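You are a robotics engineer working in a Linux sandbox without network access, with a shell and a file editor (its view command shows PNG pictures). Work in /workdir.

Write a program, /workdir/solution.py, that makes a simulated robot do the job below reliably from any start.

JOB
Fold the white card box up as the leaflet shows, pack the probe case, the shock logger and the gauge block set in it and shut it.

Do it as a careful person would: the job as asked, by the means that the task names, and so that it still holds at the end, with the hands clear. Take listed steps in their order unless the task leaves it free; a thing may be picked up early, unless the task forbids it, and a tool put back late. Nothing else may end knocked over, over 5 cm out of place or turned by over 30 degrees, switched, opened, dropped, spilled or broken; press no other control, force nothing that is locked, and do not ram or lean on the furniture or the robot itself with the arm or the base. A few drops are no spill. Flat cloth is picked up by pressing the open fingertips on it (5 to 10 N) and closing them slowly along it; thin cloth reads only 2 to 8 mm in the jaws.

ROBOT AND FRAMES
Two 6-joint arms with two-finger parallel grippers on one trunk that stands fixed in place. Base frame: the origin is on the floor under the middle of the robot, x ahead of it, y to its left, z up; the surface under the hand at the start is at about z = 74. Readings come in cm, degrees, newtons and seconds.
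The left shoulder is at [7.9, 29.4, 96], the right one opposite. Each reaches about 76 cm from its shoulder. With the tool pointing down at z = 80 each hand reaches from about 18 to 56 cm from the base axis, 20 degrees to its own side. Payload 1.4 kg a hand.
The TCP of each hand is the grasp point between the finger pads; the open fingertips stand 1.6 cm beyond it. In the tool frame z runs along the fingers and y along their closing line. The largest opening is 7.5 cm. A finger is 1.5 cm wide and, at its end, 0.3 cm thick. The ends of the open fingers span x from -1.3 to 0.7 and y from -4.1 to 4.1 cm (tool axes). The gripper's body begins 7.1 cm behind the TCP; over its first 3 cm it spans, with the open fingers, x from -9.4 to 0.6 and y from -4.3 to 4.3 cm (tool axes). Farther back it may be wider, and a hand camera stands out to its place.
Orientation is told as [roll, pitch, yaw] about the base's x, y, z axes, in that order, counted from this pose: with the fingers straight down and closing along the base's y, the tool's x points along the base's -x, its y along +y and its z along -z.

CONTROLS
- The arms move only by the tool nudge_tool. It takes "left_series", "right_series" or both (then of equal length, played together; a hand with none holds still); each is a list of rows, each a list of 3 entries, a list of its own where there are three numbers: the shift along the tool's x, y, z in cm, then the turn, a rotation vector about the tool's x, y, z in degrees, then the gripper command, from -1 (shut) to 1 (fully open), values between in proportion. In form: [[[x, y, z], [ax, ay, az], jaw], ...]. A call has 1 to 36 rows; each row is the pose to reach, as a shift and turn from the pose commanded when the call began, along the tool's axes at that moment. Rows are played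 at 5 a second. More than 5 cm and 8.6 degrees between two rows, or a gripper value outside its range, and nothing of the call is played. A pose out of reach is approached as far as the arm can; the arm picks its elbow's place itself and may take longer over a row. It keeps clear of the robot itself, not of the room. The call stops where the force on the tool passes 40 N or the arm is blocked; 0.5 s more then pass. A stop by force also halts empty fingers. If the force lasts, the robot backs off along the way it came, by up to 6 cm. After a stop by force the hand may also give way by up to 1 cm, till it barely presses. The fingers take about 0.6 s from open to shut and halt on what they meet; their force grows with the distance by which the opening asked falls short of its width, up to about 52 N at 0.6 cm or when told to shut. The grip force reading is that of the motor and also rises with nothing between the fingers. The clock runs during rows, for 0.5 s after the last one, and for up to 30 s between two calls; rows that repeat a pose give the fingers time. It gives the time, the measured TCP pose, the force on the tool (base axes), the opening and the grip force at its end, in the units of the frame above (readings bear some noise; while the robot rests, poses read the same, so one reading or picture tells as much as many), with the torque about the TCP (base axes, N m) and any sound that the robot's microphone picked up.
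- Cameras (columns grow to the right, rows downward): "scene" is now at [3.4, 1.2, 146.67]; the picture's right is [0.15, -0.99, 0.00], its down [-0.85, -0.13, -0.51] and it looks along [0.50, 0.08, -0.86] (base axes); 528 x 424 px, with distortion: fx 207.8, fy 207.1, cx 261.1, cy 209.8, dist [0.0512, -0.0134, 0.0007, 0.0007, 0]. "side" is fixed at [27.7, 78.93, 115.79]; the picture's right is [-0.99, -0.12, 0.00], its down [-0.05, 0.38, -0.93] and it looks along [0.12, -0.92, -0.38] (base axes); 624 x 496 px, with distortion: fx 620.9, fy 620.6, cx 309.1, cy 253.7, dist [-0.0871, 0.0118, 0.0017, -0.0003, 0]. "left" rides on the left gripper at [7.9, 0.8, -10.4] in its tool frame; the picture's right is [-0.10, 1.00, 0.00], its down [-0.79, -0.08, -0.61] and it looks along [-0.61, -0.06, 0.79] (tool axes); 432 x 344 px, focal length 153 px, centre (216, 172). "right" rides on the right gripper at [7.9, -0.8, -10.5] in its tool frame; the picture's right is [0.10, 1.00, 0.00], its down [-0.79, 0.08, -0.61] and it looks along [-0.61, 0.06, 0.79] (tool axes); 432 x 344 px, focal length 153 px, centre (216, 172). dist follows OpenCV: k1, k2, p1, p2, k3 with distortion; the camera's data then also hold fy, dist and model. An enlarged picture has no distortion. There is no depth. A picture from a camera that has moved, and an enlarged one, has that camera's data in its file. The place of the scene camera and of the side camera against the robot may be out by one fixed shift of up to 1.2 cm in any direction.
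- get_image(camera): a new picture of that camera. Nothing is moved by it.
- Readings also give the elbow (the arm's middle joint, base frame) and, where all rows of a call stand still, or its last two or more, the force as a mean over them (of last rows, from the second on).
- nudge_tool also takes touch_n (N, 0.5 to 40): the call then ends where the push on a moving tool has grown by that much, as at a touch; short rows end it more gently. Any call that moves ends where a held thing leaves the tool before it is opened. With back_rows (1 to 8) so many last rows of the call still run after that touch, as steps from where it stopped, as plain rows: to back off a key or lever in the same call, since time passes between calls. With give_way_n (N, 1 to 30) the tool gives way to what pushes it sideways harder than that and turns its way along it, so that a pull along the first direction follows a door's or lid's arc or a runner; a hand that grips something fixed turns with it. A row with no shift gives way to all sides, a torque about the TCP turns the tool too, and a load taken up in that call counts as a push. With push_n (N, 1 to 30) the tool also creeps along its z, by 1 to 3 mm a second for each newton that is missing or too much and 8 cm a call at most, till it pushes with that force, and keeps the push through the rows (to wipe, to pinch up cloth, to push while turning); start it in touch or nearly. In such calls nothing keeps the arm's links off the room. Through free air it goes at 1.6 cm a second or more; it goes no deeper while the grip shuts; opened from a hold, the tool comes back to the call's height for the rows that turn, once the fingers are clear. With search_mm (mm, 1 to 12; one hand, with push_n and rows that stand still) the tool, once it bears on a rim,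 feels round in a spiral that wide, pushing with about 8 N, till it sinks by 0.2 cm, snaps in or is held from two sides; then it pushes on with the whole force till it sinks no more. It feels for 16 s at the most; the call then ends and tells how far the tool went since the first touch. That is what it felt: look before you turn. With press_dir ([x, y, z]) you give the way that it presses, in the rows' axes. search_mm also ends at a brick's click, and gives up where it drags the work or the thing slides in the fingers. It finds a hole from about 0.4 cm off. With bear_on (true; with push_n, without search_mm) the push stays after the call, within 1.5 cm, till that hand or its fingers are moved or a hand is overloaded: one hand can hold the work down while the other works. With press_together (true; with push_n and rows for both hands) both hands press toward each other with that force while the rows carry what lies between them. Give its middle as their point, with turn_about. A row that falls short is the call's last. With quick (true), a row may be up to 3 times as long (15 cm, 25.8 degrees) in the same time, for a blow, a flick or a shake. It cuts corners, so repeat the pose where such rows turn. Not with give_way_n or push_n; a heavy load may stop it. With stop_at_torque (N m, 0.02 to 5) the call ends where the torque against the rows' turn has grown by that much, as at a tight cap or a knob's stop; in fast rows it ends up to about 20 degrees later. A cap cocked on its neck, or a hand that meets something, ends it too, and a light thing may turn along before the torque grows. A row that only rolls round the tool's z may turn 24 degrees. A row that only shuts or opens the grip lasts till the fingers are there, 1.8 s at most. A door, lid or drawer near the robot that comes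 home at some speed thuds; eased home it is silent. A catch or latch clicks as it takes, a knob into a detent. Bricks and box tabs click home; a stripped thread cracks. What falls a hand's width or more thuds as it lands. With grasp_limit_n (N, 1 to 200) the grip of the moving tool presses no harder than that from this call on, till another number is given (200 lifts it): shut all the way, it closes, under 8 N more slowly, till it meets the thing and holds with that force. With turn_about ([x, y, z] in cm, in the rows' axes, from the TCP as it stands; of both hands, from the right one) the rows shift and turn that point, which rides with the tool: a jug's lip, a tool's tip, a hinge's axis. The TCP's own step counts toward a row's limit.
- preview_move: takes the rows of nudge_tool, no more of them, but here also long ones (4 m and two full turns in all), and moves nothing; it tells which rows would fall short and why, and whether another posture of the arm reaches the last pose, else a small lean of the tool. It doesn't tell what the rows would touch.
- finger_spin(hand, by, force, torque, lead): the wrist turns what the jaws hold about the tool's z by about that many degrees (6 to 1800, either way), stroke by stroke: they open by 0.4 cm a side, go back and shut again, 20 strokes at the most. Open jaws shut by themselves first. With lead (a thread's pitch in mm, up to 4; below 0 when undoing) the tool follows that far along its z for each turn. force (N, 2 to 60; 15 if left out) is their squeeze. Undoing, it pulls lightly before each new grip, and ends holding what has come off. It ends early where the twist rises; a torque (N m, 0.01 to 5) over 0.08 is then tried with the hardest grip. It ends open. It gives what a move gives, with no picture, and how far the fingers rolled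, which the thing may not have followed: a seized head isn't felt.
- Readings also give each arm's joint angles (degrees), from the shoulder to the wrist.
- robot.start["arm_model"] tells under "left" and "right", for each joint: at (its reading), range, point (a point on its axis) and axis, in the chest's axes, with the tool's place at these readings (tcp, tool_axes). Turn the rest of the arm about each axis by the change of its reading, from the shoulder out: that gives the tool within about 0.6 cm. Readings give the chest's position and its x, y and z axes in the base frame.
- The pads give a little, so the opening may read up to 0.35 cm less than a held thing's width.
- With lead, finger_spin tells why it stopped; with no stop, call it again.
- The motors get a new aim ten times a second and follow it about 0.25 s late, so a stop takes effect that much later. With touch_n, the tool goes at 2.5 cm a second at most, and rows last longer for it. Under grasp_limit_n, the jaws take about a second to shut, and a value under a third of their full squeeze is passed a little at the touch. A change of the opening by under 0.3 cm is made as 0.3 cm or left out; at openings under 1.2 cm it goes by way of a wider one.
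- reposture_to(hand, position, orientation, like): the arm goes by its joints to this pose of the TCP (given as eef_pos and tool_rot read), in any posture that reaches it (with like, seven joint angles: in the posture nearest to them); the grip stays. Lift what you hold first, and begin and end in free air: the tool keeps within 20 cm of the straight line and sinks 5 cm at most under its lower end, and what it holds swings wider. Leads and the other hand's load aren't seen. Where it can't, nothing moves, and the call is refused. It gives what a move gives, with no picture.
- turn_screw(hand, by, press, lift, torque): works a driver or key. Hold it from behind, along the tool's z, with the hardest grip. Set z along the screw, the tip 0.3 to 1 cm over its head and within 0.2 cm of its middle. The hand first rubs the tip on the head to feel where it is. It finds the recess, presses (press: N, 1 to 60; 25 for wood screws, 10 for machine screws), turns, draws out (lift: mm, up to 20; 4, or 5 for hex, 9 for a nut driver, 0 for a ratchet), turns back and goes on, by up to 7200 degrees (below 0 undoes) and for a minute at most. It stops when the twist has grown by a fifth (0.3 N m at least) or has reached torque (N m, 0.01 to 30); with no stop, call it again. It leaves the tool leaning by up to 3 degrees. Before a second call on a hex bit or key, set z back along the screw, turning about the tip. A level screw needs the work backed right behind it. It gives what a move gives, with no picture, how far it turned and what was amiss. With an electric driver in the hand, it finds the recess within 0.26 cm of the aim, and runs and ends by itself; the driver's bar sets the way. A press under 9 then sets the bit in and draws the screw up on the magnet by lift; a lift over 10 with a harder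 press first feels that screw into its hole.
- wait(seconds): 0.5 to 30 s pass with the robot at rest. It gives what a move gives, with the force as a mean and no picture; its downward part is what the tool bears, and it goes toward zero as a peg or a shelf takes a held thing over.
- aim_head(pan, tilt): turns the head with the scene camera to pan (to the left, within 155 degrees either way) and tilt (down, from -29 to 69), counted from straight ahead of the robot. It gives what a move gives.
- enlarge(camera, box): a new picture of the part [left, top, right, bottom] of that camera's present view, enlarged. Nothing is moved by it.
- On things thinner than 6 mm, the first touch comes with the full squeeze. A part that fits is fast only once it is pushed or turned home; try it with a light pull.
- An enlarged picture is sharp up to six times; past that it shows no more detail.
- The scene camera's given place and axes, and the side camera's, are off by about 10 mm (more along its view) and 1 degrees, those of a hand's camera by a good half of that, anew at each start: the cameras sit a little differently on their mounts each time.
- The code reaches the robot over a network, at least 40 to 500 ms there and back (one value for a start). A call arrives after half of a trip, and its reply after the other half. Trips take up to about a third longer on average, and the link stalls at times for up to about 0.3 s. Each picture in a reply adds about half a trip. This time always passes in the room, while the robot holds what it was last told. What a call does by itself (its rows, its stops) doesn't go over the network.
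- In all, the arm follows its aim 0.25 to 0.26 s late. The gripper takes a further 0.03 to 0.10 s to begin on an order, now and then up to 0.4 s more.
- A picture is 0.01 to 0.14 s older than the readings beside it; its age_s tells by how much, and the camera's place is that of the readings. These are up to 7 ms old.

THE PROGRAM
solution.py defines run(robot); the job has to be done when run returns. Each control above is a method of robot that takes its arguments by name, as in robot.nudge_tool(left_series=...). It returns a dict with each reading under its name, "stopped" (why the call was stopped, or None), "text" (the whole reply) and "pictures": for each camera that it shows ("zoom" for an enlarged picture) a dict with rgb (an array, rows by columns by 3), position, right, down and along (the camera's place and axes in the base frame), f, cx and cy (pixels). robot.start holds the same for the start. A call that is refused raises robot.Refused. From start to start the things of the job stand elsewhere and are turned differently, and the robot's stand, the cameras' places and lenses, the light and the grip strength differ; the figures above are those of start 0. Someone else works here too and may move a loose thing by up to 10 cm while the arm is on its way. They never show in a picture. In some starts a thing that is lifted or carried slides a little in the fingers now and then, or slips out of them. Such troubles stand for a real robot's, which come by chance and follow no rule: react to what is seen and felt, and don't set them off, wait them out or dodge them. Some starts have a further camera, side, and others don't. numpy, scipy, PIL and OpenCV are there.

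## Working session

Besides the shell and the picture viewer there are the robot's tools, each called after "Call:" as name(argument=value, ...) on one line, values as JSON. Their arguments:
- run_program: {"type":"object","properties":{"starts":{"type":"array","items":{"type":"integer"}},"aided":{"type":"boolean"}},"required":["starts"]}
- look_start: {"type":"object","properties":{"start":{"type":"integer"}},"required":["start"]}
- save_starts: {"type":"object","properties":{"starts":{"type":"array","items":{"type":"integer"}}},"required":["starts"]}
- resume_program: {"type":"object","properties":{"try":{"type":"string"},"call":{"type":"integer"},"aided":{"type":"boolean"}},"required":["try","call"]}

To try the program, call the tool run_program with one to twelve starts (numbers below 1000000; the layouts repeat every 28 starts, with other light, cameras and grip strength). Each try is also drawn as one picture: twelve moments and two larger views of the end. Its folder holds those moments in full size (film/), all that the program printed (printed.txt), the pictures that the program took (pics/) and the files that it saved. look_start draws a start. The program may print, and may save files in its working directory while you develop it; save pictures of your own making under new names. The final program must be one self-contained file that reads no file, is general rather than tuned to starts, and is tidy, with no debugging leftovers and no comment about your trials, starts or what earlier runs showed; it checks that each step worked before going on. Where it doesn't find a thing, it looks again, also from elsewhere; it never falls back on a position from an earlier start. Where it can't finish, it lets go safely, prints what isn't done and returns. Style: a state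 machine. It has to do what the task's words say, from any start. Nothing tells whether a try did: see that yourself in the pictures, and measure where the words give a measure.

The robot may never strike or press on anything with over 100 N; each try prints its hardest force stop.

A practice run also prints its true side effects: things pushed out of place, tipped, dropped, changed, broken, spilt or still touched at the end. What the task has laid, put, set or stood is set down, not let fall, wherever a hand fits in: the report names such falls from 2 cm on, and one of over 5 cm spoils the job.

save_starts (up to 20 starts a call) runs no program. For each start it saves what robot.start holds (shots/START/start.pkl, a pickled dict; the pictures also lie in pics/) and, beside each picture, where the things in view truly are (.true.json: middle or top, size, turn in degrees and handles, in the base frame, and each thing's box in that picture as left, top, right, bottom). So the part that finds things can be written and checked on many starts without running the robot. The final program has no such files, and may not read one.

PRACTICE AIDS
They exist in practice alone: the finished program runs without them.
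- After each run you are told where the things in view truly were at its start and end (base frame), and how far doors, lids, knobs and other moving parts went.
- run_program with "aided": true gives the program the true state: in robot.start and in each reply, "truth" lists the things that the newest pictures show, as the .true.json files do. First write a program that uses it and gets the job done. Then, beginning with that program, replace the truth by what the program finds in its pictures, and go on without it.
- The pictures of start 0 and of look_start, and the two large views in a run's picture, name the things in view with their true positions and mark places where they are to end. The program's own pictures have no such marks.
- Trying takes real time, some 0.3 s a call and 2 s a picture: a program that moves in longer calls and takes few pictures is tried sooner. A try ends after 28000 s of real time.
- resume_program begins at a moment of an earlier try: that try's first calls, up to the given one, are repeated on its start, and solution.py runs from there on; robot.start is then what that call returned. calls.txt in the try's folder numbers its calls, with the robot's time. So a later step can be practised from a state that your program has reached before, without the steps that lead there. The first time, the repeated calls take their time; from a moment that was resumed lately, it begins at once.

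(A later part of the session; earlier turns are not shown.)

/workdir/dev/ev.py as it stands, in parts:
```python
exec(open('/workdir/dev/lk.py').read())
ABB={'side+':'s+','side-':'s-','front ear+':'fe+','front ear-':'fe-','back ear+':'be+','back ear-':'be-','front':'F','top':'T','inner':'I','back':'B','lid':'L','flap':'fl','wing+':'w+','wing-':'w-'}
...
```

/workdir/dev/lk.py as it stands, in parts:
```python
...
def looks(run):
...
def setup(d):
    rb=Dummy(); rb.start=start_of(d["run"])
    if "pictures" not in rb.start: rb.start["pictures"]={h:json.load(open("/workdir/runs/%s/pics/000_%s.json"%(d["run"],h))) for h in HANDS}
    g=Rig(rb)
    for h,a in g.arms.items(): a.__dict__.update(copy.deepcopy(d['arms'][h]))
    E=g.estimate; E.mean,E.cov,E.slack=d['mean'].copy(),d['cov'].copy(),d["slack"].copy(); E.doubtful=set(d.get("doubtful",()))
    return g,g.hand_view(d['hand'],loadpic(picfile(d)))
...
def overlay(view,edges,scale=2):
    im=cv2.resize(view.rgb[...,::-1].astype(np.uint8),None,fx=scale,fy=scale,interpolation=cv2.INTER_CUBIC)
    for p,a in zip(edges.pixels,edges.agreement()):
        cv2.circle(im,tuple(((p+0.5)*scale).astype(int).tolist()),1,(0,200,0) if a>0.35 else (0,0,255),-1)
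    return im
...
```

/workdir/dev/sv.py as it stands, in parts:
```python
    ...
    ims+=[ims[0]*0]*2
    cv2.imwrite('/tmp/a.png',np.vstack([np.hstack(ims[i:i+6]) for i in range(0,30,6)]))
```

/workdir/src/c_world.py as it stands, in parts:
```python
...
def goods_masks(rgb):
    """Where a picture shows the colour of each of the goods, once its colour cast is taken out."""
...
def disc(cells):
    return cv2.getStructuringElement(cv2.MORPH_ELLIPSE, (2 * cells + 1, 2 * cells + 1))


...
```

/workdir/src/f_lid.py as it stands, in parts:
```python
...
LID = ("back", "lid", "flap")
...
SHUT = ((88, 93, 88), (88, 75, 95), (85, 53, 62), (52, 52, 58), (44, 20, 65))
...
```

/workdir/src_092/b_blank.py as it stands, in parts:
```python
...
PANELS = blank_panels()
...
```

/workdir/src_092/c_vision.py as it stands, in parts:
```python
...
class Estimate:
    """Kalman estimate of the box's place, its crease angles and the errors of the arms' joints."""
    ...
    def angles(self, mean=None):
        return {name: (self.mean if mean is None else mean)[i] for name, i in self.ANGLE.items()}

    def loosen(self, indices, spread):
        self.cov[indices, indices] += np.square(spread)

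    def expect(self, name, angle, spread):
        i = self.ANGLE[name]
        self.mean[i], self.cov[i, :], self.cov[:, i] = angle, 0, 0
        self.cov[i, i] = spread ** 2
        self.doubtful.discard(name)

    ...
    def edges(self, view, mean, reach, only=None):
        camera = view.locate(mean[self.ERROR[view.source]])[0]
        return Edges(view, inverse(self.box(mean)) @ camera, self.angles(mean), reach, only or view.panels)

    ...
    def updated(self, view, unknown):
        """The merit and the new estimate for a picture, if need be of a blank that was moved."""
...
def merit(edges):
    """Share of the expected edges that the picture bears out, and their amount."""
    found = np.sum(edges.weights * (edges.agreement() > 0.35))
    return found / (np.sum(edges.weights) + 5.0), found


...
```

```bash
cd /workdir && export OMP_NUM_THREADS=1 && cat > /tmp/t1.py <<'E'
exec(open('/workdir/dev/lk.py').read())
np.set_printoptions(precision=1,suppress=True,linewidth=200)
d=[d for d in looks('094_start35') if d['by'][-2]=='tell'][-1]
ims=[]
for shape in SHUT[1:2]+SHUT[3:4]+((52,50,60),):
    g,v=setup(d); goods=np.any(list(goods_masks(v.rgb).values()),axis=0).astype(np.uint8); v.usable&=1-cv2.dilate(cv2.morphologyEx(goods,cv2.MORPH_OPEN,disc(2)),disc(2))
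    E=g.estimate; E.loosen(Estimate.ERROR['left'],Estimate.JOINT_ERROR*0.2)
    for n,a in zip(LID,shape): E.expect(n,a,7)
    s,N=E.updated(v,{}); v.panels=list(PANELS); ed=N.edges(v,N.mean,2); print(shape,s,merit(ed),[round(N.angles()[n]) for n in LID],N.mean[:3])
    ims.append(overlay(v,ed,1.5))
cv2.imwrite('/tmp/a.png',np.hstack(ims[:2]))
E
python3 /tmp/t1.py; grep -h "flap in\|lid down" runs/09[34]*/log.txt | sed -E 's/^[0-9]+ #[0-9]+//; s/ (s[+-]|fe[+-]|be[+-]|F|T|I|w[+-])=[-0-9?()]+//g; s/  +/ /g; s/r \[[^]]*\] /r /' | grep "flap in" | cut -c1-150
```

```text
(88, 75, 95) 0.7767476526371334 (np.float64(0.7670378535511757), np.float64(128.39891317254697)) [80, 68, 95] [42.3 -8.7 92.9]
(52, 52, 58) 0.5933455999226486 (np.float64(0.5774391561364771), np.float64(160.80102877020835)) [49, 57, 67] [42.2 -8.8 93. ]
(52, 50, 60) 0.6177405019074924 (np.float64(0.6136688356604183), np.float64(167.62563343644143)) [49, 56, 69] [42.3 -8.8 93. ]
 flap in: l [8.2 2.1 3.3] [6.5 2.1 4.1] w1.9 g0 F[ 1 -1 -1] r [1.7 3. 7. ] w0.0 g44 F[-2 1 2] B=90(43) L=82(6) fl=107(67)
 flap in: l [7.8 0.3 3.3] [6.1 0.3 4.1] w1.9 g0 F[ 1 0 -1] r [1.8 1.1 7.4] w0.0 g37 F[0 3 5] B=90(42) L=78(-1) fl=108(72)
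 flap in: l [ 8.4 -2.1 3.3] [ 6.5 -2.1 4.2] w2.0 g0 F[1 0 0] r [ 2.2 -1.2 7.1] w0.0 g40 F[ 0 -1 4] B=90(42) L=80(0) fl=107(71)
 flap in: l [ 8.5 -0.1 3.4] [ 6.8 -0.1 4.1] w1.9 g0 F[1 0 0] r [2.2 0.9 7. ] w0.0 g45 F[1 1 4] B=90(42) L=80(8) fl=108(70)
 flap in: l [8.7 1.3 3.3] [6.9 1.3 4.2] w2.0 g0 F[ 1 1 -1] r [2.3 2.1 6.8] w0.0 g37 F[-1 1 2] B=90(42) L=83(9) fl=108(72)
 flap in: l [8.1 1.6 3.2] [6.3 1.6 4. ] w2.0 g0 F[1 1 0] r [1.9 2.3 7.6] w0.0 g44 F[-2 3 6] B=90(40) L=76(10) fl=106(66)
 flap in: l [6.2 0.1 3.2] [4.4 0.2 4.1] w1.9 g0 F[1 0 0] r [0.1 1.7 7.1] w0.0 g44 F[0 2 3] B=90(42) L=81(1) fl=108(67)
 flap in: l [7.6 1.7 3.2] [5.7 1.7 4.1] w2.1 g0 F[2 1 0] r [1. 2.6 7. ] w0.0 g44 F[-1 -2 2] B=90(43) L=82(-2) fl=108(73)
 flap in: l [9. 1.4 3.2] [7.2 1.4 4.1] w2.0 g0 F[2 1 0] r [2.8 1.9 7.3] w0.0 g43 F[-2 -1 3] B=90(42) L=78(7) fl=108(73)
 flap in: l [7.7 1.7 3.1] [5.8 1.8 3.9] w2.1 g0 F[ 0 0 -1] r [1.4 3.2 7. ] w0.0 g37 F[-1 0 3] B=90(42) L=80(4) fl=108(66)
 flap in: l [7.5 0.9 3.3] [5.7 0.9 4.2] w2.0 g0 F[ 2 1 -1] r [1.4 2. 7.1] w0.0 g42 F[0 1 2] B=90(43) L=81(0) fl=108(69)
 flap in: l [9.2 0.4 3.4] [7.4 0.4 4.2] w2.0 g0 F[2 0 0] r [2.9 1.3 7.5] w0.0 g40 F[-1 0 4] B=90(40) L=76(8) fl=106(68)
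```

View /tmp/a.png

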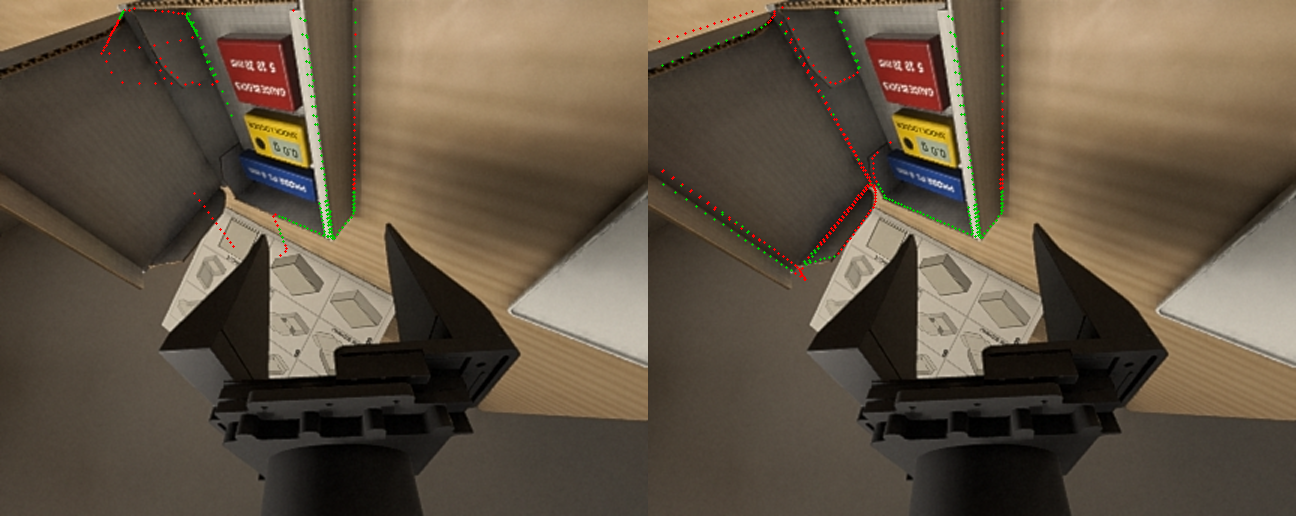

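```bash
cd /workdir && grep -B7 -A2 "TROUBLE a hand" runs/094_start42/log.txt | cut -c1-260; echo; awk '/checkpoint fold_back_ears/{on=1} /checkpoint fold_wings/{on=0} on' runs/094_start42/log.txt | sed -E 's/ (s[+-]|fe[+-]|F|T|I)=[-0-9?()]+//g; s/  +/ /g' | grep -v " lag " | cut -c1-200; grep -B4 -A1 "passed its limit" runs/094_start35/log.txt | sed -E 's/ (s[+-]|fe[+-]|F|T|I)=[-0-9?()]+//g; s/  +/ /g' | cut -c1-130
```

```text
   >> #69 stopped in row 6 (right hand): the arm was blocked (hand on something outside); the commanded pose is now the measured one
139 #71 crushed: l [16.3 -5.4  0.6] [14.7  0.4  0.5] w6.0 g0 F[ 0  1 17] r [-3.5 -0.2  1.3] [-4.1 -7.6  2.4] w7.5 g0 F[ 0 -1  1]  s-=98(73) fe-=-5(-20) be-=-5(-20)
151 #73 lag [ 0.2 -2.1 -0.3 -2.9  1.4 -0.2]
154 #75 lag [ 0.1 -0.2  0.4 -0.7  0.2 -0.2]
155 #77 look r m0.81 box 36.5 -21.1 y106 t0 (-0.6 -1.1 -4)| s-=85 fe-=-5(-20) be-=-5(-20)
155 #77 place side+: [ 35.9 -22.2 102. ] 30.8 -> [ 41. -16.  84.] 2.3
   >> #79 left hand out of reach, approached as far as the arm can: row 17 (row 17: joint 4 at its end (1 is at the shoulder); short by 0.4 cm and 1.0 degrees)
163 #80 TROUBLE a hand was held up on its way back: r [-3.9 -4.8  7.5] [ -4.5 -12.3   7.5] w7.5 g0 F[ 1 -1  0]  s-=85 fe-=-5(-20) be-=-5(-20)
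172 #85 survey [ 36.4 -21.2 107. ] 0.85
177 #87 look r m0.98 box 36.5 -21.1 y106 t0 (-0.7 -1.1 -4)| s-=85 fe-=-5(-20) be-=-5

== checkpoint fold_back_ears call 312 t 706 real 979
706 #312 place back ear+: [ 37.7 -19.2 83.9] 16.4 -> [ 42. -10. 93.] 1.7
716 #316 look r m0.84 box 38.1 -17.8 y87 t0 (-0.6 -1.4 -3)| be+=-13 be-=-5
726 #320 look r m0.74 box 42.0 -8.5 y95 t0 (-0.2 -1.4 -2)| be+=-13 be-=-5
726 #320 place back ear+: [41.8 -9.9 92.8] 1.4 -> [ 42. -10. 93.] 1.7
739 #323 look l m0.82 box 42.0 -8.5 y95 t0 (-0.1 -1.9 -3)| be+=-13 be-=-5
748 #327 look r m0.77 box 42.0 -8.5 y95 t0 (+0.3 -2.3 -3)| be+=-13 be-=-5?
758 #329 back ear+: l [ 6.5 -0.1 2. ] [ 5.7 -0.1 2. ] w0.9 g59 F[2 0 7] r [-5.8 6.8 0.9] [-5.8 6.8 0.9] w0.0 g44 F[ 0 -2 -2] be+=153(-15) be-=-5
774 #332 look r m0.79 box 42.0 -8.5 y95 t0 (+0.5 -2.0 -3)| be+=91 be-=-5?
774 #332 place back ear-: [ 42.5 -10.5 91.8] 2.1 -> [ 40. -11. 90.] 0.4
781 #335 look r m0.87 box 42.0 -8.5 y95 t0 (+0.5 -1.9 -2)| be+=91? be-=-5
792 #338 back ear-: l [ 6.6 -0.1 2. ] [ 5.7 -0.1 1.9] w0.9 g59 F[1 1 7] r [-5.8 -4.2 1.5] [-5.8 -4.2 1.5] w0.0 g44 F[0 3 0] be+=91 be-=130(-6)
810 #341 look r m0.72 box 42.0 -8.5 y95 t0 (+0.5 -1.9 -2)| be+=91 be-=77(-2)
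818 #345 look r m0.78 box 42.0 -8.5 y95 t0 (+0.4 -1.9 -2)| be+=91? be-=77(-2)
 >> #347 right hand out of reach, approached as far as the arm can: row 10 (row 10: the arm would meet the other arm; short by 0.4 cm and 0.0 degrees)
831 #348 back ear-: l [ 6.6 -0.1 1.9] [ 5.7 -0.1 1.9] w0.9 g59 F[0 0 7] r [-5.7 -6.8 1.3] [-5.7 -6.8 1.3] w0.0 g44 F[-1 2 0] be+=91 be-=155(-2)
849 #351 look r m0.70 box 42.0 -8.5 y95 t0 (+0.6 -2.1 -2)| be+=91 be-=93(-1)
856 #354 look r m0.76 box 42.0 -8.5 y95 t0 (+0.5 -2.1 -2)| be+=91? be-=93(-1)
 >> #356 right hand out of reach, approached as far as the arm can: row 7 (row 7: the arm would meet the other arm; short by 0.6 cm and 1.0 degrees)
868 #357 back ear-: l [ 6.5 -0.2 1.9] [ 5.7 -0.1 1.9] w0.9 g58 F[ 0 -1 7] r [-5.7 -6.8 1.4] [-5.7 -6.8 1.4] w0.0 g44 F[-1 2 -2] be+=91 be-=156(-1)
886 #360 look r m0.70 box 42.0 -8.5 y95 t0 (+0.4 -2.1 -1)| be+=91 be-=93(-1)
886 #361 TROUBLE the back ear- springs back: l [ 6.5 -0.2 1.9] [ 5.7 -0.1 1.9] w0.9 g59 F[0 0 7] r [-11.3 -5.3 7.9] [-11.3 -5.3 7.9] w0.0 g44 F[0 1 0] be+=91 be-=93(-1)
899 #367 survey [42. -8.4 95. ] 0.87
909 #372 look r m0.59 twice box 42.0 -8.5 y95 t0 (+0.5 -1.5 -2)| be+=91 be-=93(-2)
== again fold_back_ears
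909 #372 place back ear-: [ 42.5 -10. 93.2] 2.0 -> [ 40. -11. 90.] 0.4
923 #376 look l m0.78 box 42.0 -8.5 y95 t0 (+0.4 -1.6 -3)| be+=91 be-=93(-2)
935 #380 look r m0.76 box 42.0 -8.5 y95 t0 (+0.2 -1.9 -3)| be+=91? be-=93(-2)
948 #383 back ear-: l [ 6.6 -0.7 2.1] [ 5.7 -0.7 2.1] w0.9 g59 F[-1 0 8] r [-6. -6.7 1.3] [-6. -6.7 1.3] w0.0 g41 F[-1 3 0] be+=91 be-=155(-2)
965 #386 look r m0.70 box 42.0 -8.5 y95 t0 (+0.4 -2.0 -3)| be+=91 be-=93
91 #53 look r m0.94 box 43.2 -5.6 y106 t0 (-1.4 -0.2 +0)| 
104 #57 lag [ 0. -0.9 0.6 -0.3 0.1 -0.1]
105 #59 look r m0.97 box 43.1 -5.7 y106 t0 (-1.3 -0.2 +0)|
107 #61 look r m0.94 box 43.1 -5.7 y106 t0 (-1.3 -0.2 +0)|
 >> #63 stopped in row 9 (left hand): the force on the tool passed its limit at 40 N (the readings are from after the stop); the c
122 #66 lag [ 0.2 0. -1.9 4.3 0.2 0.7]
--
125 #70 look r m0.93 box 43.0 -5.8 y106 t0 (-1.3 -0.2 +0)|
139 #75 look r m0.97 box 43.0 -5.8 y106 t0 (-1.2 -0.2 +0)|
141 #76 lag [-0.1 0.7 -0.7 0.5 0. -0.2]
142 #78 look r m0.92 box 43.0 -5.8 y106 t0 (-1.3 -0.2 +0)|
 >> #81 stopped in row 3 (right hand): the force on the tool passed its limit at 47 N (the readings are from after the stop); the 
159 #84 lag [ 0.4 -0.9 -0.9 0.2 1.2 0.9]
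```

```bash
cd /workdir && cat dev/build.sh && wc -l src/*.py && cat src/f_lid.py src/h_job.py
```

```text
#!/bin/bash
# usage: build.sh [run_dir_prefix tag]
cd /workdir
cat src/[a-x]_*.py dev/x.py /tmp/e.py > solution.py
if [ -n "$1" ]; then R=$(ls -d runs/$1* | head -1); echo "CK='$(cat $R/ck_$2.b64)'" >> solution.py; echo $R $(grep "== checkpoint $2 " $R/log.txt); else echo "CK=None" >> solution.py; fi
python3 -m py_compile solution.py
   165 src/a_geom.py
   150 src/b_blank.py
   344 src/c_vision.py
   169 src/c_world.py
   341 src/d_rig.py
   340 src/e_fold.py
   258 src/f_lid.py
   146 src/g_place.py
   317 src/h_job.py
  2230 total


# ---------------------------------------------------------------- the lid

LID = ("back", "lid", "flap")
# Shapes in which these may come to rest after the back wall was raised, and after the lid was shut.
RAISED = ((43, 6), (25, 4), (8, 3))
SHUT = ((88, 93, 88), (88, 75, 95), (85, 53, 62), (52, 52, 58), (44, 20, 65))


def on_lid(rig, back, lid, radius, off=0.3):
    """A spot on the middle line of the lid's outer face, and the way that a push there goes."""
    pose = panel_poses({**rig.estimate.angles(), "back": back, "lid": lid})["lid"]
    return apply(pose, vec(LID_X - radius, 0, -off)), pose[:3, 2]


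def at_flap(rig, back, lid, clear=0.0):
    flap = panel_poses({**rig.estimate.angles(), "back": back, "lid": lid})["flap"]
    return aim(apply(flap, vec(FLAP_X - 1.8 - clear, 3.0, CARD / 2)), flap[:3, 0], vec(0, 1, 0))


def lift_lid(rig):
    """Take the standing flap and lift the lid by it, far enough to get a finger under it afterwards."""
    rig.travel("right", at_flap(rig, 0, 0, 5), 4)
    rig.look("right")
    rig.doubt("back")
    rig.move("right", [(at_flap(rig, 0, 0), 4)] * 2 + [(at_flap(rig, 0, 0), 0)] * 3, 1.5, grasp_limit_n=20)
    rig.move("right", [(at_flap(rig, *angles), 0, UP) for angles in ((8, 5), (18, 6), (28, 6), (38, 6))], 1.5)
    DBG("lid lifted")
    rig.wait(2)
    rig.move("right", [(at_flap(rig, 28, 4), 0), (at_flap(rig, 18, 0), 0)], 1.5)
    rig.move("right", [(at_flap(rig, 18, 0), 4)] * 3 + [(at_flap(rig, 18, 0, 6), 4)], 2.0, grasp_limit_n=200)
    rig.disturb(0.2, 0.7)
    rig.look("right", {"back": range(0, 46, 3)})


def behind(spot, lean):
    return leaning(spot + vec(0, 3, 0), 147, lean, 57)


def get_behind_lid(rig):
    """Bring the shut right fingers down beyond the lid's end, to where they can get under it."""
    spot = on_lid(rig, rig.angle("back"), rig.angle("lid"), 13)[0]
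    low = vec(spot[0], 0, max(1.5, spot[2] - 3))
    rig.travel("right", behind(vec(low[0] - 5, 0, spot[2] + 9), 20), 0, spot[2] + 9)
    rig.move("right", [(behind(low + vec(-7, 0, 4.5), 55), 0)])
    rig.trim("right")
    rig.move("right", [(behind(low + vec(-5, 0, 1), 55), 0), (behind(low, 55), 0)], 1.5)


def raise_back(rig):
    """Push the lid up from behind until the back wall stands against its ears."""
    get_behind_lid(rig)
    rig.doubt("back", "lid")
    path = [(back, 6) for back in np.linspace(rig.angle("back") + 10, 92, 6)] + [(92, 18)]
    rig.move("right", [(behind(spot, 55), 0, way) for spot, way in (on_lid(rig, *angles, 13) for angles in path)], 1.5)
    DBG("back up")
    rig.wait(8)
    rig.move("right", [(behind(on_lid(rig, back, 0, 13)[0], 55), 0) for back in (80, 65, 50, 38, 28)]
             + [(behind(vec(-33, 0, 11), 45), 0)], 2.0)


def shoehorn(lean, depth):
    """Stop at which the fingers straddle the front wall, the inner one lying on its top as a ramp."""
    opening = (1.1 + sind(lean)) / cosd(lean) + 0.3
    tip = vec(7.2, 5.25) - depth * vec(sind(lean), cosd(lean))
    return across_front(tip, lean, 20, vec(0, -opening / 2, 1.6), 0.5), opening


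def watch_lid(rig, shapes):
    """Find out in which of these shapes the lid has come to rest, and give the merit of that."""
    rig.travel("left", across_front((14, 11.5), 35, 20, along=0.5), OPEN)
    return rig.tell("left", LID, shapes)


def lid_swing(rig):
    """How far the lid has come from lying flat; 180 degrees when it is shut."""
    return rig.angle("back") + rig.angle("lid")


def against_lid(rig, back, lid, force):
    """Stop at which the right fingers push on the lid's outer face."""
    spot, way = on_lid(rig, back, lid, 11)
    return behind(spot - vec(0, 1.5, 0), np.interp(lid, (0, 90), (55, 35))), 0, force * way


def push_lid(rig, path, step=0.7):
    rig.doubt(*LID)
    rig.move("right", [against_lid(rig, *point) for point in path], step)


def lead_flap_in(rig):
    """Push the lid over with the right hand while a left finger leads its flap inside the front wall."""
    if lid_swing(rig) < 75:
        get_behind_lid(rig)
    else:
        rig.travel("right", against_lid(rig, 55, 0, 0)[0], 0, 24)
    rig.travel("left", shoehorn(45, -6)[0], 5.5)
    rig.look("left")
    rig.move("left", [(shoehorn(45, 1.0)[0], 5.5)] + [shoehorn(45, 1.0)] * 3, 1.0)
    if apply(rig.local("left"), TIP)[2] > 5.5:
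        raise Trouble("the fingers are not astride the front wall")
    leans = (35, 25) if rig.angle("flap") > 62 else (35, 25, 15, 15, 25)
    push_lid(rig, ((55, 0, 1), (70, 4, 1), (90, 10, 1), (90, 30, 1), (90, 45, 1), (90, 55, 1), (90, 63, 1)), 1.5)
    DBG("ajar")
    rig.move("left", [shoehorn(lean, 1.0) for lean in leans], 1.0)
    push_lid(rig, ((90, 68, 2), (90, 73, 3), (90, 78, 3), (90, 81, 3), (90, 82, 4)))
    DBG("flap in")
    rig.move("left", [(shoehorn(lean, depth)[0], 3.0) for lean, depth in ((25, 1), (35, 0.3), (40, -1), (45, -6))], 0.7)


def press_lid(rig, force):
    """Press the lid home, and go back the way that it would open."""
    push_lid(rig, ((90, 86, 3), (90, 90, 3), (90, 90, force)))
    DBG("lid down")
    rig.wait(2)
    push_lid(rig, ((90, 75, 0), (90, 50, 0), (80, 20, 0)), 2.0)
    rig.disturb(0.5, 2)


# ---------------------------------------------------------------- the goods

GRASP_HEIGHT = 0.75  # of the fingertips over the bottom of the goods
CARRY_HEIGHT = 8.7  # of the fingertips over the table, when crossing the front wall
BERTHS = {"probe case": (-1.0, -5.4), "shock logger": (0.0, -0.4), "gauge block set": (0.0, 5.1)}


def over_goods(place, lean, tilt):
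    """Pose that grasps goods at a place (x, y, azimuth), leaning along them and tilted across them."""
    turn = rot(heading(place[2]), tilt) @ rot(heading(place[2] + 90), lean)
    return aim(vec(place[0], place[1], TABLE + 0.4 + GRASP_HEIGHT), turn @ -UP, turn @ heading(place[2]))


def top_of(name, place):
    """Points all over the top of one of the goods."""
    length, width, height = GOODS[name]
    points = list(itertools.product(np.linspace(-0.5, 0.5, 11) * length, np.linspace(-0.5, 0.5, 7) * width, [height]))
    return apply(planar(place[0], place[1], TABLE + CARD, place[2]), points)


def choose_grasp(rig, name, place, obstacles):
    """The left arm's most upright grasp that is clear of everything: pose (box frame), opening and lean."""
    options = []
    for opening in GOODS[name][1] + vec(2.6, 1.4):
        hulls = [ConvexHull(hull).equations for hull in hand_hulls(opening) + WRIST_HULLS]
        for flip, lean, tilt in itertools.product((0, 180), (30, 38, 22), range(-35, 36, 5)):
            pose = over_goods(place + (0, 0, flip), lean, tilt)
            points = np.vstack([hand_points(raised(pose, lift), opening) for lift in (0, 6)])
            local = apply(inverse(pose), obstacles)
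            rooms = (stand_clearance(points).min(), tall_clearance(rig.plan, points).min() - 0.5,
                     min((local @ hull[:, :3].T + hull[:, 3]).max(axis=1).min() for hull in hulls) - 0.3)
            cost = (abs(tilt) + 0.3 * abs(lean - 30) + 4 * (sind(place[2] + flip) < -0.3) - 5 * opening
                    - 40 * np.minimum(rooms, 0).sum())
            options.append((cost, pose, opening, lean))
    ranked = sorted(options, key=lambda option: option[0])
    reached = (option[1:] for option in ranked if rig.reaches("left", [option[1], raised(option[1], 7)], 2))
    for pose, opening, lean in itertools.islice(reached, 20):
        if rig.allows({"left": rig.journey("left", pose, opening, 8)}):
            return inverse(rig.box()) @ pose, opening, lean
    raise Trouble("the %s lies out of reach" % name)


def spot_goods(rig, name):
    """Where the left hand's camera sees one of the goods, or None."""
    view = rig.picture("left")
    for piece, corners in zip(PIECES, slab_corners(rig.estimate.angles())):
        if piece.panel in FRONT:
            view.hide(view.camera, apply(rig.box(), corners))
    return sight_goods(view, view.camera, name)


def pick(rig, name, place, obstacles):
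    """Take one of the goods, which lay at about this place. Gives the lean of the hand along it."""
    for height in (7, 3, 3, 3):
        pose, opening, lean = choose_grasp(rig, name, place, obstacles)
        rig.travel("left", raised(pose, height), opening, 8)
        seen = spot_goods(rig, name)
        if seen is None:
            raise Trouble("the %s is not where it was" % name)
        moved, place = np.linalg.norm(seen[:2] - place[:2]), seen
        if height < 7 and moved < 1:
            break
    pose, opening, lean = choose_grasp(rig, name, place, obstacles)
    rig.travel("left", raised(pose, 2.5), opening, 8)
    rig.move("left", [(pose, opening)] * 2 + [(pose, 0)] * 3, 1.5, grasp_limit_n=40)
    if rig.arms["left"].opening < 1.4:
        raise Trouble("the %s is not in the grip" % name)
    return lean


def at_berth(name, lean, shift=(0, 0, 0)):
    return leaning(vec(*BERTHS[name], CARD + GRASP_HEIGHT) + shift, 0, lean, 0)


def put(rig, name, lean):
    """Carry what the left hand holds low to the box, over its front wall, and set it down in its berth."""
    arm, held = rig.arms["left"], rig.arms["left"].opening
    pose = at_berth(name, lean)
    gate = FLOOR_X + GOODS[name][0] / 2 + 3

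    def carry(goal, height):
        if not rig.play({"left": rig.journey("left", rig.box() @ goal, 0, height)}, carrying=True) or arm.opening < held - 0.7:
            raise Trouble("the %s slipped from the grip" % name)

    if rig.local("left")[0, 3] > gate + 4:
        carry(raised(rig.local("left"), 3), 0)
        carry(rigid(None, (gate, 0, 3.2)) @ pose, 4.2)
    carry(raised(rig.local("left"), CARRY_HEIGHT - apply(rig.local("left"), TIP)[2]), 0)
    over = raised(pose, CARRY_HEIGHT - CARD - GRASP_HEIGHT)
    carry(over, CARRY_HEIGHT)
    rig.trim("left")
    rig.glance("left")
    rig.move("left", [(over, 0), (pose, 0), (pose, 0, -2 * UP)], 1.0, carrying=True)
    DBG("put")
    kept = arm.opening > held - 0.7
    rig.let_go("left", held + 0.7)
    rig.disturb(0.4, 1.5)
    if not kept:
        raise Trouble("the %s slipped from the grip" % name)


def on_table(rig, name):
    """The place (x, y, azimuth) in the base frame of the berth of one of the goods."""
    return np.r_[apply(rig.box(), vec(*BERTHS[name], 0))[:2], azimuth_of(rig.box()[:, 0])]


def berth_offset(rig, name, play):
    """How far (x, y) one of the goods lies off its berth; None if its colour is not there, give or take `play`."""
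    rig.travel("left", at_berth(name, 30, (0, 0, 8)), 5.0, 9)
    rig.look("left")
    view, size = rig.picture("left"), np.array(GOODS[name])
    camera = inverse(rig.box()) @ view.camera
    mask = cv2.morphologyEx(goods_masks(view.rgb)[name].astype(np.uint8) & view.usable, cv2.MORPH_OPEN, disc(1))
    spots = on_level(view, camera, np.argwhere(mask)[:, ::-1], CARD + size[2])
    spots = spots[np.abs(spots).max(axis=1) < FLOOR_Y + 2]
    shares = ((spots - camera[:3, 3]) @ camera[:3, 2]) ** 3 / (camera[2, 3] - spots[:, 2]) / view.f ** 2 / size[:2].prod()
    offsets = spots[:, :2] - BERTHS[name]
    inside = np.all(np.abs(offsets) < size[:2] / 2 + play * vec(2.5, 1), axis=1)
    DBG("berth %.2f %.2f" % (shares[inside].sum(), shares[~inside].sum()), False)
    if shares[inside].sum() < 0.3 or shares[~inside].sum() > 0.12:
        return None
    low, high = np.percentile(offsets[inside], (0.3, 99.7), axis=0)
    return vec(low[0] + size[0] / 2, (low[1] + high[1]) / 2)


def blocks_flap(name, offset):
    """Whether one of the goods lies where the lid's flap comes down."""
    return BERTHS[name][0] + offset[0] + GOODS[name][0] / 2 > 6.1


def reseat(rig, name, offset):
    """Take hold of one of the goods that lies off its berth, and move it there."""
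    grasp, goal = at_berth(name, 30, (offset[0] / 2, offset[1], 0)), at_berth(name, 30, (-offset[0] / 2, 0, 0.2))
    opening = GOODS[name][1] + 1.2
    rig.move("left", [(raised(grasp, 6), opening), (grasp, opening)] + [(grasp, 0)] * 4
             + [(raised(grasp, 0.4), 0), (goal, 0), (goal, 0, -2 * UP)], 1.0, grasp_limit_n=40)
    rig.let_go("left", opening - 0.5)
    rig.disturb(0.4, 1.5)


# ---------------------------------------------------------------- the job

FAULTS = (Trouble, ValueError, cv2.error)
# Angle, force and slant of the pushes that overbend a flap, and the seconds for which it is held there.
CRUSH = {"side": (((137, 8, 35), (140, 13, 30), (143, 17, 27), (148, 21, 25)), 7),
         "wing": (((140, 7, 35), (147, 11, 28)), 6)}


class Job:
    """The state machine. Each state does one step, checks it and gives the next state."""

    TRIES = 4

    def __init__(self, robot):
        self.rig = Rig(robot)
        self.holds = {}
        self.packed = []
        self.last_seen = None  # where the box was before the latest trouble
        self.visits = []
        self.failures = 0  # earlier visits to the present state

    def run(self):
        state = self.find_blank
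        while state:
            DBG(state.__name__, False)
            step, visit = state.__name__.replace("_", " "), (state.__name__, len(self.packed))
            self.failures = self.visits.count(visit)
            self.visits.append(visit)
            if self.failures >= self.TRIES:
                break
            try:
                state = state()
            except FAULTS as trouble:
                DBG("TROUBLE %s" % trouble)
                print("Could not %s: %s." % (step, trouble))
                if state != self.find_blank:
                    self.last_seen = self.rig.box()[:2, 3]
                if not any(self.attempt(self.recover) for _ in range(3)):
                    break
        self.attempt(self.withdraw)
        print("Not done: %s, and all steps after it." % step if state else "The box is folded, packed and shut.")

    # -- helpers

    def release(self, *hands):
        for hand in hands:
            if self.holds.pop(hand, None) is not None:
                self.rig.let_go(hand, max(4.5, self.rig.arms[hand].opening))

    def free(self, hand):
        """Give one hand the whole box to itself."""
        self.release(*HANDS)
        self.rig.park(OTHER[hand])

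    def hold(self, hand, pose, force):
        if self.holds.get(hand) != pose.tolist():
            self.free(hand)
            self.holds[hand] = pose.tolist()
            hold(self.rig, hand, pose, force)

    def place_for(self, step, effort=3.0):
        for _ in range(3):
            goal = choose_place(self.rig, step, effort)[0]
            if goal is None:
                return
            self.free("right")
            slide(self.rig, goal, standing_sides(self.rig))

    def survey(self):
        """Find the box, the tray and the leaflet from above, then the box again with a hand's camera."""
        rig, plan = self.rig, Plan(self.rig.overview())
        near, radius, least = (BEST_PLACE[:2, 3], 26, 0.4) if self.last_seen is None else (self.last_seen, 13, 0.25)
        shapes = [{**rig.estimate.angles(), **dict(zip(LID, shape))} for shape in ((), *SHUT * rig.doubts("lid"))]
        score, place, angles = max(((*plan.find(angles, near, radius), angles) for angles in shapes),
                                   key=lambda found: found[0])
        DBG("survey %s %.2f" % (place, score), False)
        if score < least:
            raise Trouble("the box is not in view")
        plan.chart(planar(place[0], place[1], TABLE, place[2]), angles)
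        rig.plan, rig.estimate.mean[Estimate.BOX] = plan, place
        rig.disturb(1.8, 3)
        self.sight("left" if rig.doubts("back") or rig.angle("back") > 5 else "right")
        plan.offset = place[:2] - rig.estimate.mean[:2]

    def sight(self, hand):
        """Look down on the box with one hand, from further spots if need be, and check that hand's camera."""
        rig, arm = self.rig, self.rig.arms[hand]
        ahead = 0 if hand == "right" else 10 if len(self.packed) < len(BERTHS) else 16
        for x, height in ((0, 12), (-3, 16), (3, 10)):
            spot = vec(ahead + x, 0, height)
            azimuth, distance = rig.bearing(hand, spot)
            rig.travel(hand, leaning(spot, azimuth, np.clip(3 * (distance - 40), 0, 45), azimuth), OPEN, spot[2])
            if not arm.calibrated:
                rig.calibrate(hand)
            if arm.calibrated and rig.glance(hand) > 0.55:
                return
        raise Trouble("the box is not where it was")

    def search(self, name):
        """Look for one of the goods with the left hand's camera, over the table and in the box."""
        rig = self.rig
        spots = [inverse(rig.box()) @ leaning(vec(x, y, TABLE + 16), 160, 15, 160) for x, y in ((38, 18), (50, 18), (28, 18))]
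        for pose in spots + [leaning(vec(x, 0, 12), 0, 20, 0) for x in (14, 3)]:
            rig.travel("left", pose, OPEN, 12)
            place = spot_goods(rig, name)
            if place is not None:
                return place
        raise Trouble("the %s is not in view" % name)

    @staticmethod
    def attempt(action):
        try:
            action()
        except FAULTS as trouble:
            print("Could not %s: %s." % (action.__name__, trouble))
            return False
        return True

    def withdraw(self):
        """Take both hands off the work and out of the way."""
        self.holds = {}
        for hand in HANDS:
            if apply(self.rig.local(hand), TIP)[2] < 8:
                self.rig.let_go(hand, min(OPEN, self.rig.arms[hand].opening + 2))
        self.rig.park(*HANDS)

    def recover(self):
        self.withdraw()
        self.survey()

    def raise_flap(self, name, least):
        """Fold a side or a wing up so that it stays at an angle."""
        flap = Straddle(self.rig, name)
        flap.fold(50)
        for _ in range(3):
            if flap.angle() >= least:
                return
            flap.overbend(*CRUSH[name[:-1]])
        if flap.angle() < least - 4:
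            raise Trouble("the %s springs back" % name)

    def square_sides(self):
        """Pinch each side upright: one that leans outward lets the front wall run past it."""
        for side in ("side+", "side-"):
            self.free("right")
            slide(self.rig, self.rig.estimate.mean[Estimate.BOX], [side])
            if self.rig.angle(side) < 78:
                raise Trouble("the %s leans outward" % side)

    def grip(self):
        if self.holds.get("left") != "front wall":
            self.free("left")
            self.holds["left"] = "front wall"
            grip_front(self.rig)

    def turn_in(self, hand, ear):
        for final in (155, 160, 165):
            fold_ear(self.rig, hand, ear, final)
            if self.rig.angle(ear) >= 84:
                return
        if self.rig.angle(ear) < 80:
            raise Trouble("the %s springs back" % ear)

    # -- states

    def find_blank(self):
        self.survey()
        self.free("left")
        self.sight("left")
        return self.fold_sides

    def fold_sides(self):
        for name in sorted(("side+", "side-"), key=lambda side: choose_place(self.rig, side)[1] + 2 * (side == "side-")):
            if self.rig.angle(name) < 83 or self.rig.doubts(name):
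                self.place_for(name)
                self.hold("left", HOLD_SIDES, 14)
                self.raise_flap(name, 83)
        self.release("left")
        return self.fold_front_ears

    def fold_front_ears(self):
        for ear in ("front ear+", "front ear-"):
            if self.rig.angle(ear) < 84:
                self.place_for(ear)
                self.hold("right", HOLD_FRONT, 14)
                self.turn_in("left", ear)
        self.release("right")
        return self.start_inner_wall

    def start_inner_wall(self):
        self.free("right")
        self.place_for("top")
        self.rig.doubt("top")
        Straddle(self.rig, "top").fold(19 + 3 * self.failures, 5.2)
        return self.raise_front_wall

    def raise_front_wall(self):
        if self.rig.doubts("front"):
            watch_front(self.rig, LIFTED)
        if self.rig.angle("front") < 35:
            self.place_for("front")
            self.square_sides()
            self.hold("right", HOLD_FRONT, 18)
            lift_front(self.rig)
        if self.rig.angle("front") < 10:
            return self.start_inner_wall
        return self.raise_front_wall if self.rig.angle("front") < 35 else self.roll_inner_wall

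    def roll_inner_wall(self):
        rig = self.rig
        if rig.clicks < 2:
            if rig.doubts("front"):
                watch_front(rig, LIFTED[:1] + ROLLED)
            if self.failures:
                self.square_sides()
            self.hold("right", HOLD_FRONT, 18)
            locked = (regrip_front if rig.angle("inner") > 90 else roll_front)(rig) and seat_tabs(rig)
            rig.let_go("left", 4.0 if locked else OPEN)
            rig.disturb(0.3, 1)
        if rig.clicks < 2:
            watch_front(rig, ROLLED)
            if rig.angle("inner") <= 90:
                raise Trouble("the inner wall does not stay down")
            self.free("left")
            press_top(rig)
        if rig.clicks < 2:
            raise Trouble("the tabs do not click")
        for name, angle in (("front", 89.5), ("top", 85), ("inner", 94), ("side+", 89), ("side-", 89),
                            ("front ear+", 89.5), ("front ear-", 89.5)):
            rig.estimate.expect(name, angle, 0.5)
        self.release("right")
        return self.fold_back_ears

    def fold_back_ears(self):
        for ear in ("back ear+", "back ear-"):
            if self.rig.angle(ear) < 84:
                self.place_for(ear)
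                self.grip()
                self.turn_in("right", ear)
        self.release("left")
        return self.fold_wings_and_flap

    def fold_wings_and_flap(self):
        for name in ("wing+", "wing-"):
            if self.rig.angle(name) < 85:
                self.place_for(name)
                self.hold("left", HOLD_LID, 16)
                self.raise_flap(name, 85)
        self.place_for("flap")
        self.hold("left", HOLD_LID, 16)
        Straddle(self.rig, "flap").fold(50)
        return self.raise_back_wall

    def raise_back_wall(self):
        rig = self.rig
        if rig.doubts("back"):
            watch_lid(rig, RAISED[::-1] + ((0, 0),))
        if rig.angle("back") < 15:
            self.place_for("lid")
        self.hold("left", HOLD_LID, 16)
        for _ in range(3):
            if lid_swing(rig) < 5:
                lift_lid(rig)
        if lid_swing(rig) < 5:
            raise Trouble("the lid stays flat")
        raise_back(rig)
        self.free("left")
        watch_lid(rig, RAISED)
        if rig.angle("back") < 30:
            raise Trouble("the back wall stays down")
        return self.pack

    def pack(self):
        rig, name = self.rig, next(name for name in BERTHS if name not in self.packed)
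        if self.failures:
            self.place_for("lid", 10)
        self.free("left")
        play = 1.2 + 0.5 * self.failures
        offset = berth_offset(rig, name, play) if self.failures else None
        if offset is None:
            places = {**rig.plan.goods(), **{other: on_table(rig, other) for other in self.packed}}
            obstacles = [top_of(other, place) for other, place in places.items() if other != name]
            obstacles = np.vstack(obstacles + [apply(rig.box(), card_points(rig.estimate.angles()))])
            put(rig, name, pick(rig, name, places[name] if name in places else self.search(name), obstacles))
            offset = berth_offset(rig, name, play)
        if offset is not None and blocks_flap(name, offset):
            reseat(rig, name, offset)
            offset = berth_offset(rig, name, play)
        if offset is None or blocks_flap(name, offset - 0.3 * (1 + self.failures)):
            raise Trouble("the %s is not in its place" % name)
        self.packed.append(name)
        return self.pack if len(self.packed) < len(BERTHS) else self.shut

    def shut(self):
        rig = self.rig
        if rig.doubts("lid"):
            watch_lid(rig, SHUT)
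        if lid_swing(rig) < 155:
            if self.failures:
                self.place_for("lid", 50)
            lead_flap_in(rig)
        else:
            rig.travel("right", against_lid(rig, 90, 60, 0)[0], 0, 14)
        press_lid(rig, 4 + 2 * self.failures)
        rig.park("right")
        rig.wait(5)
        share = watch_lid(rig, SHUT)
        DBG("end")
        if share < 0.65 or lid_swing(rig) < 174:
            raise Trouble("the lid is not seen to be shut")
        return None


def run(robot):
    Job(robot).run()
```

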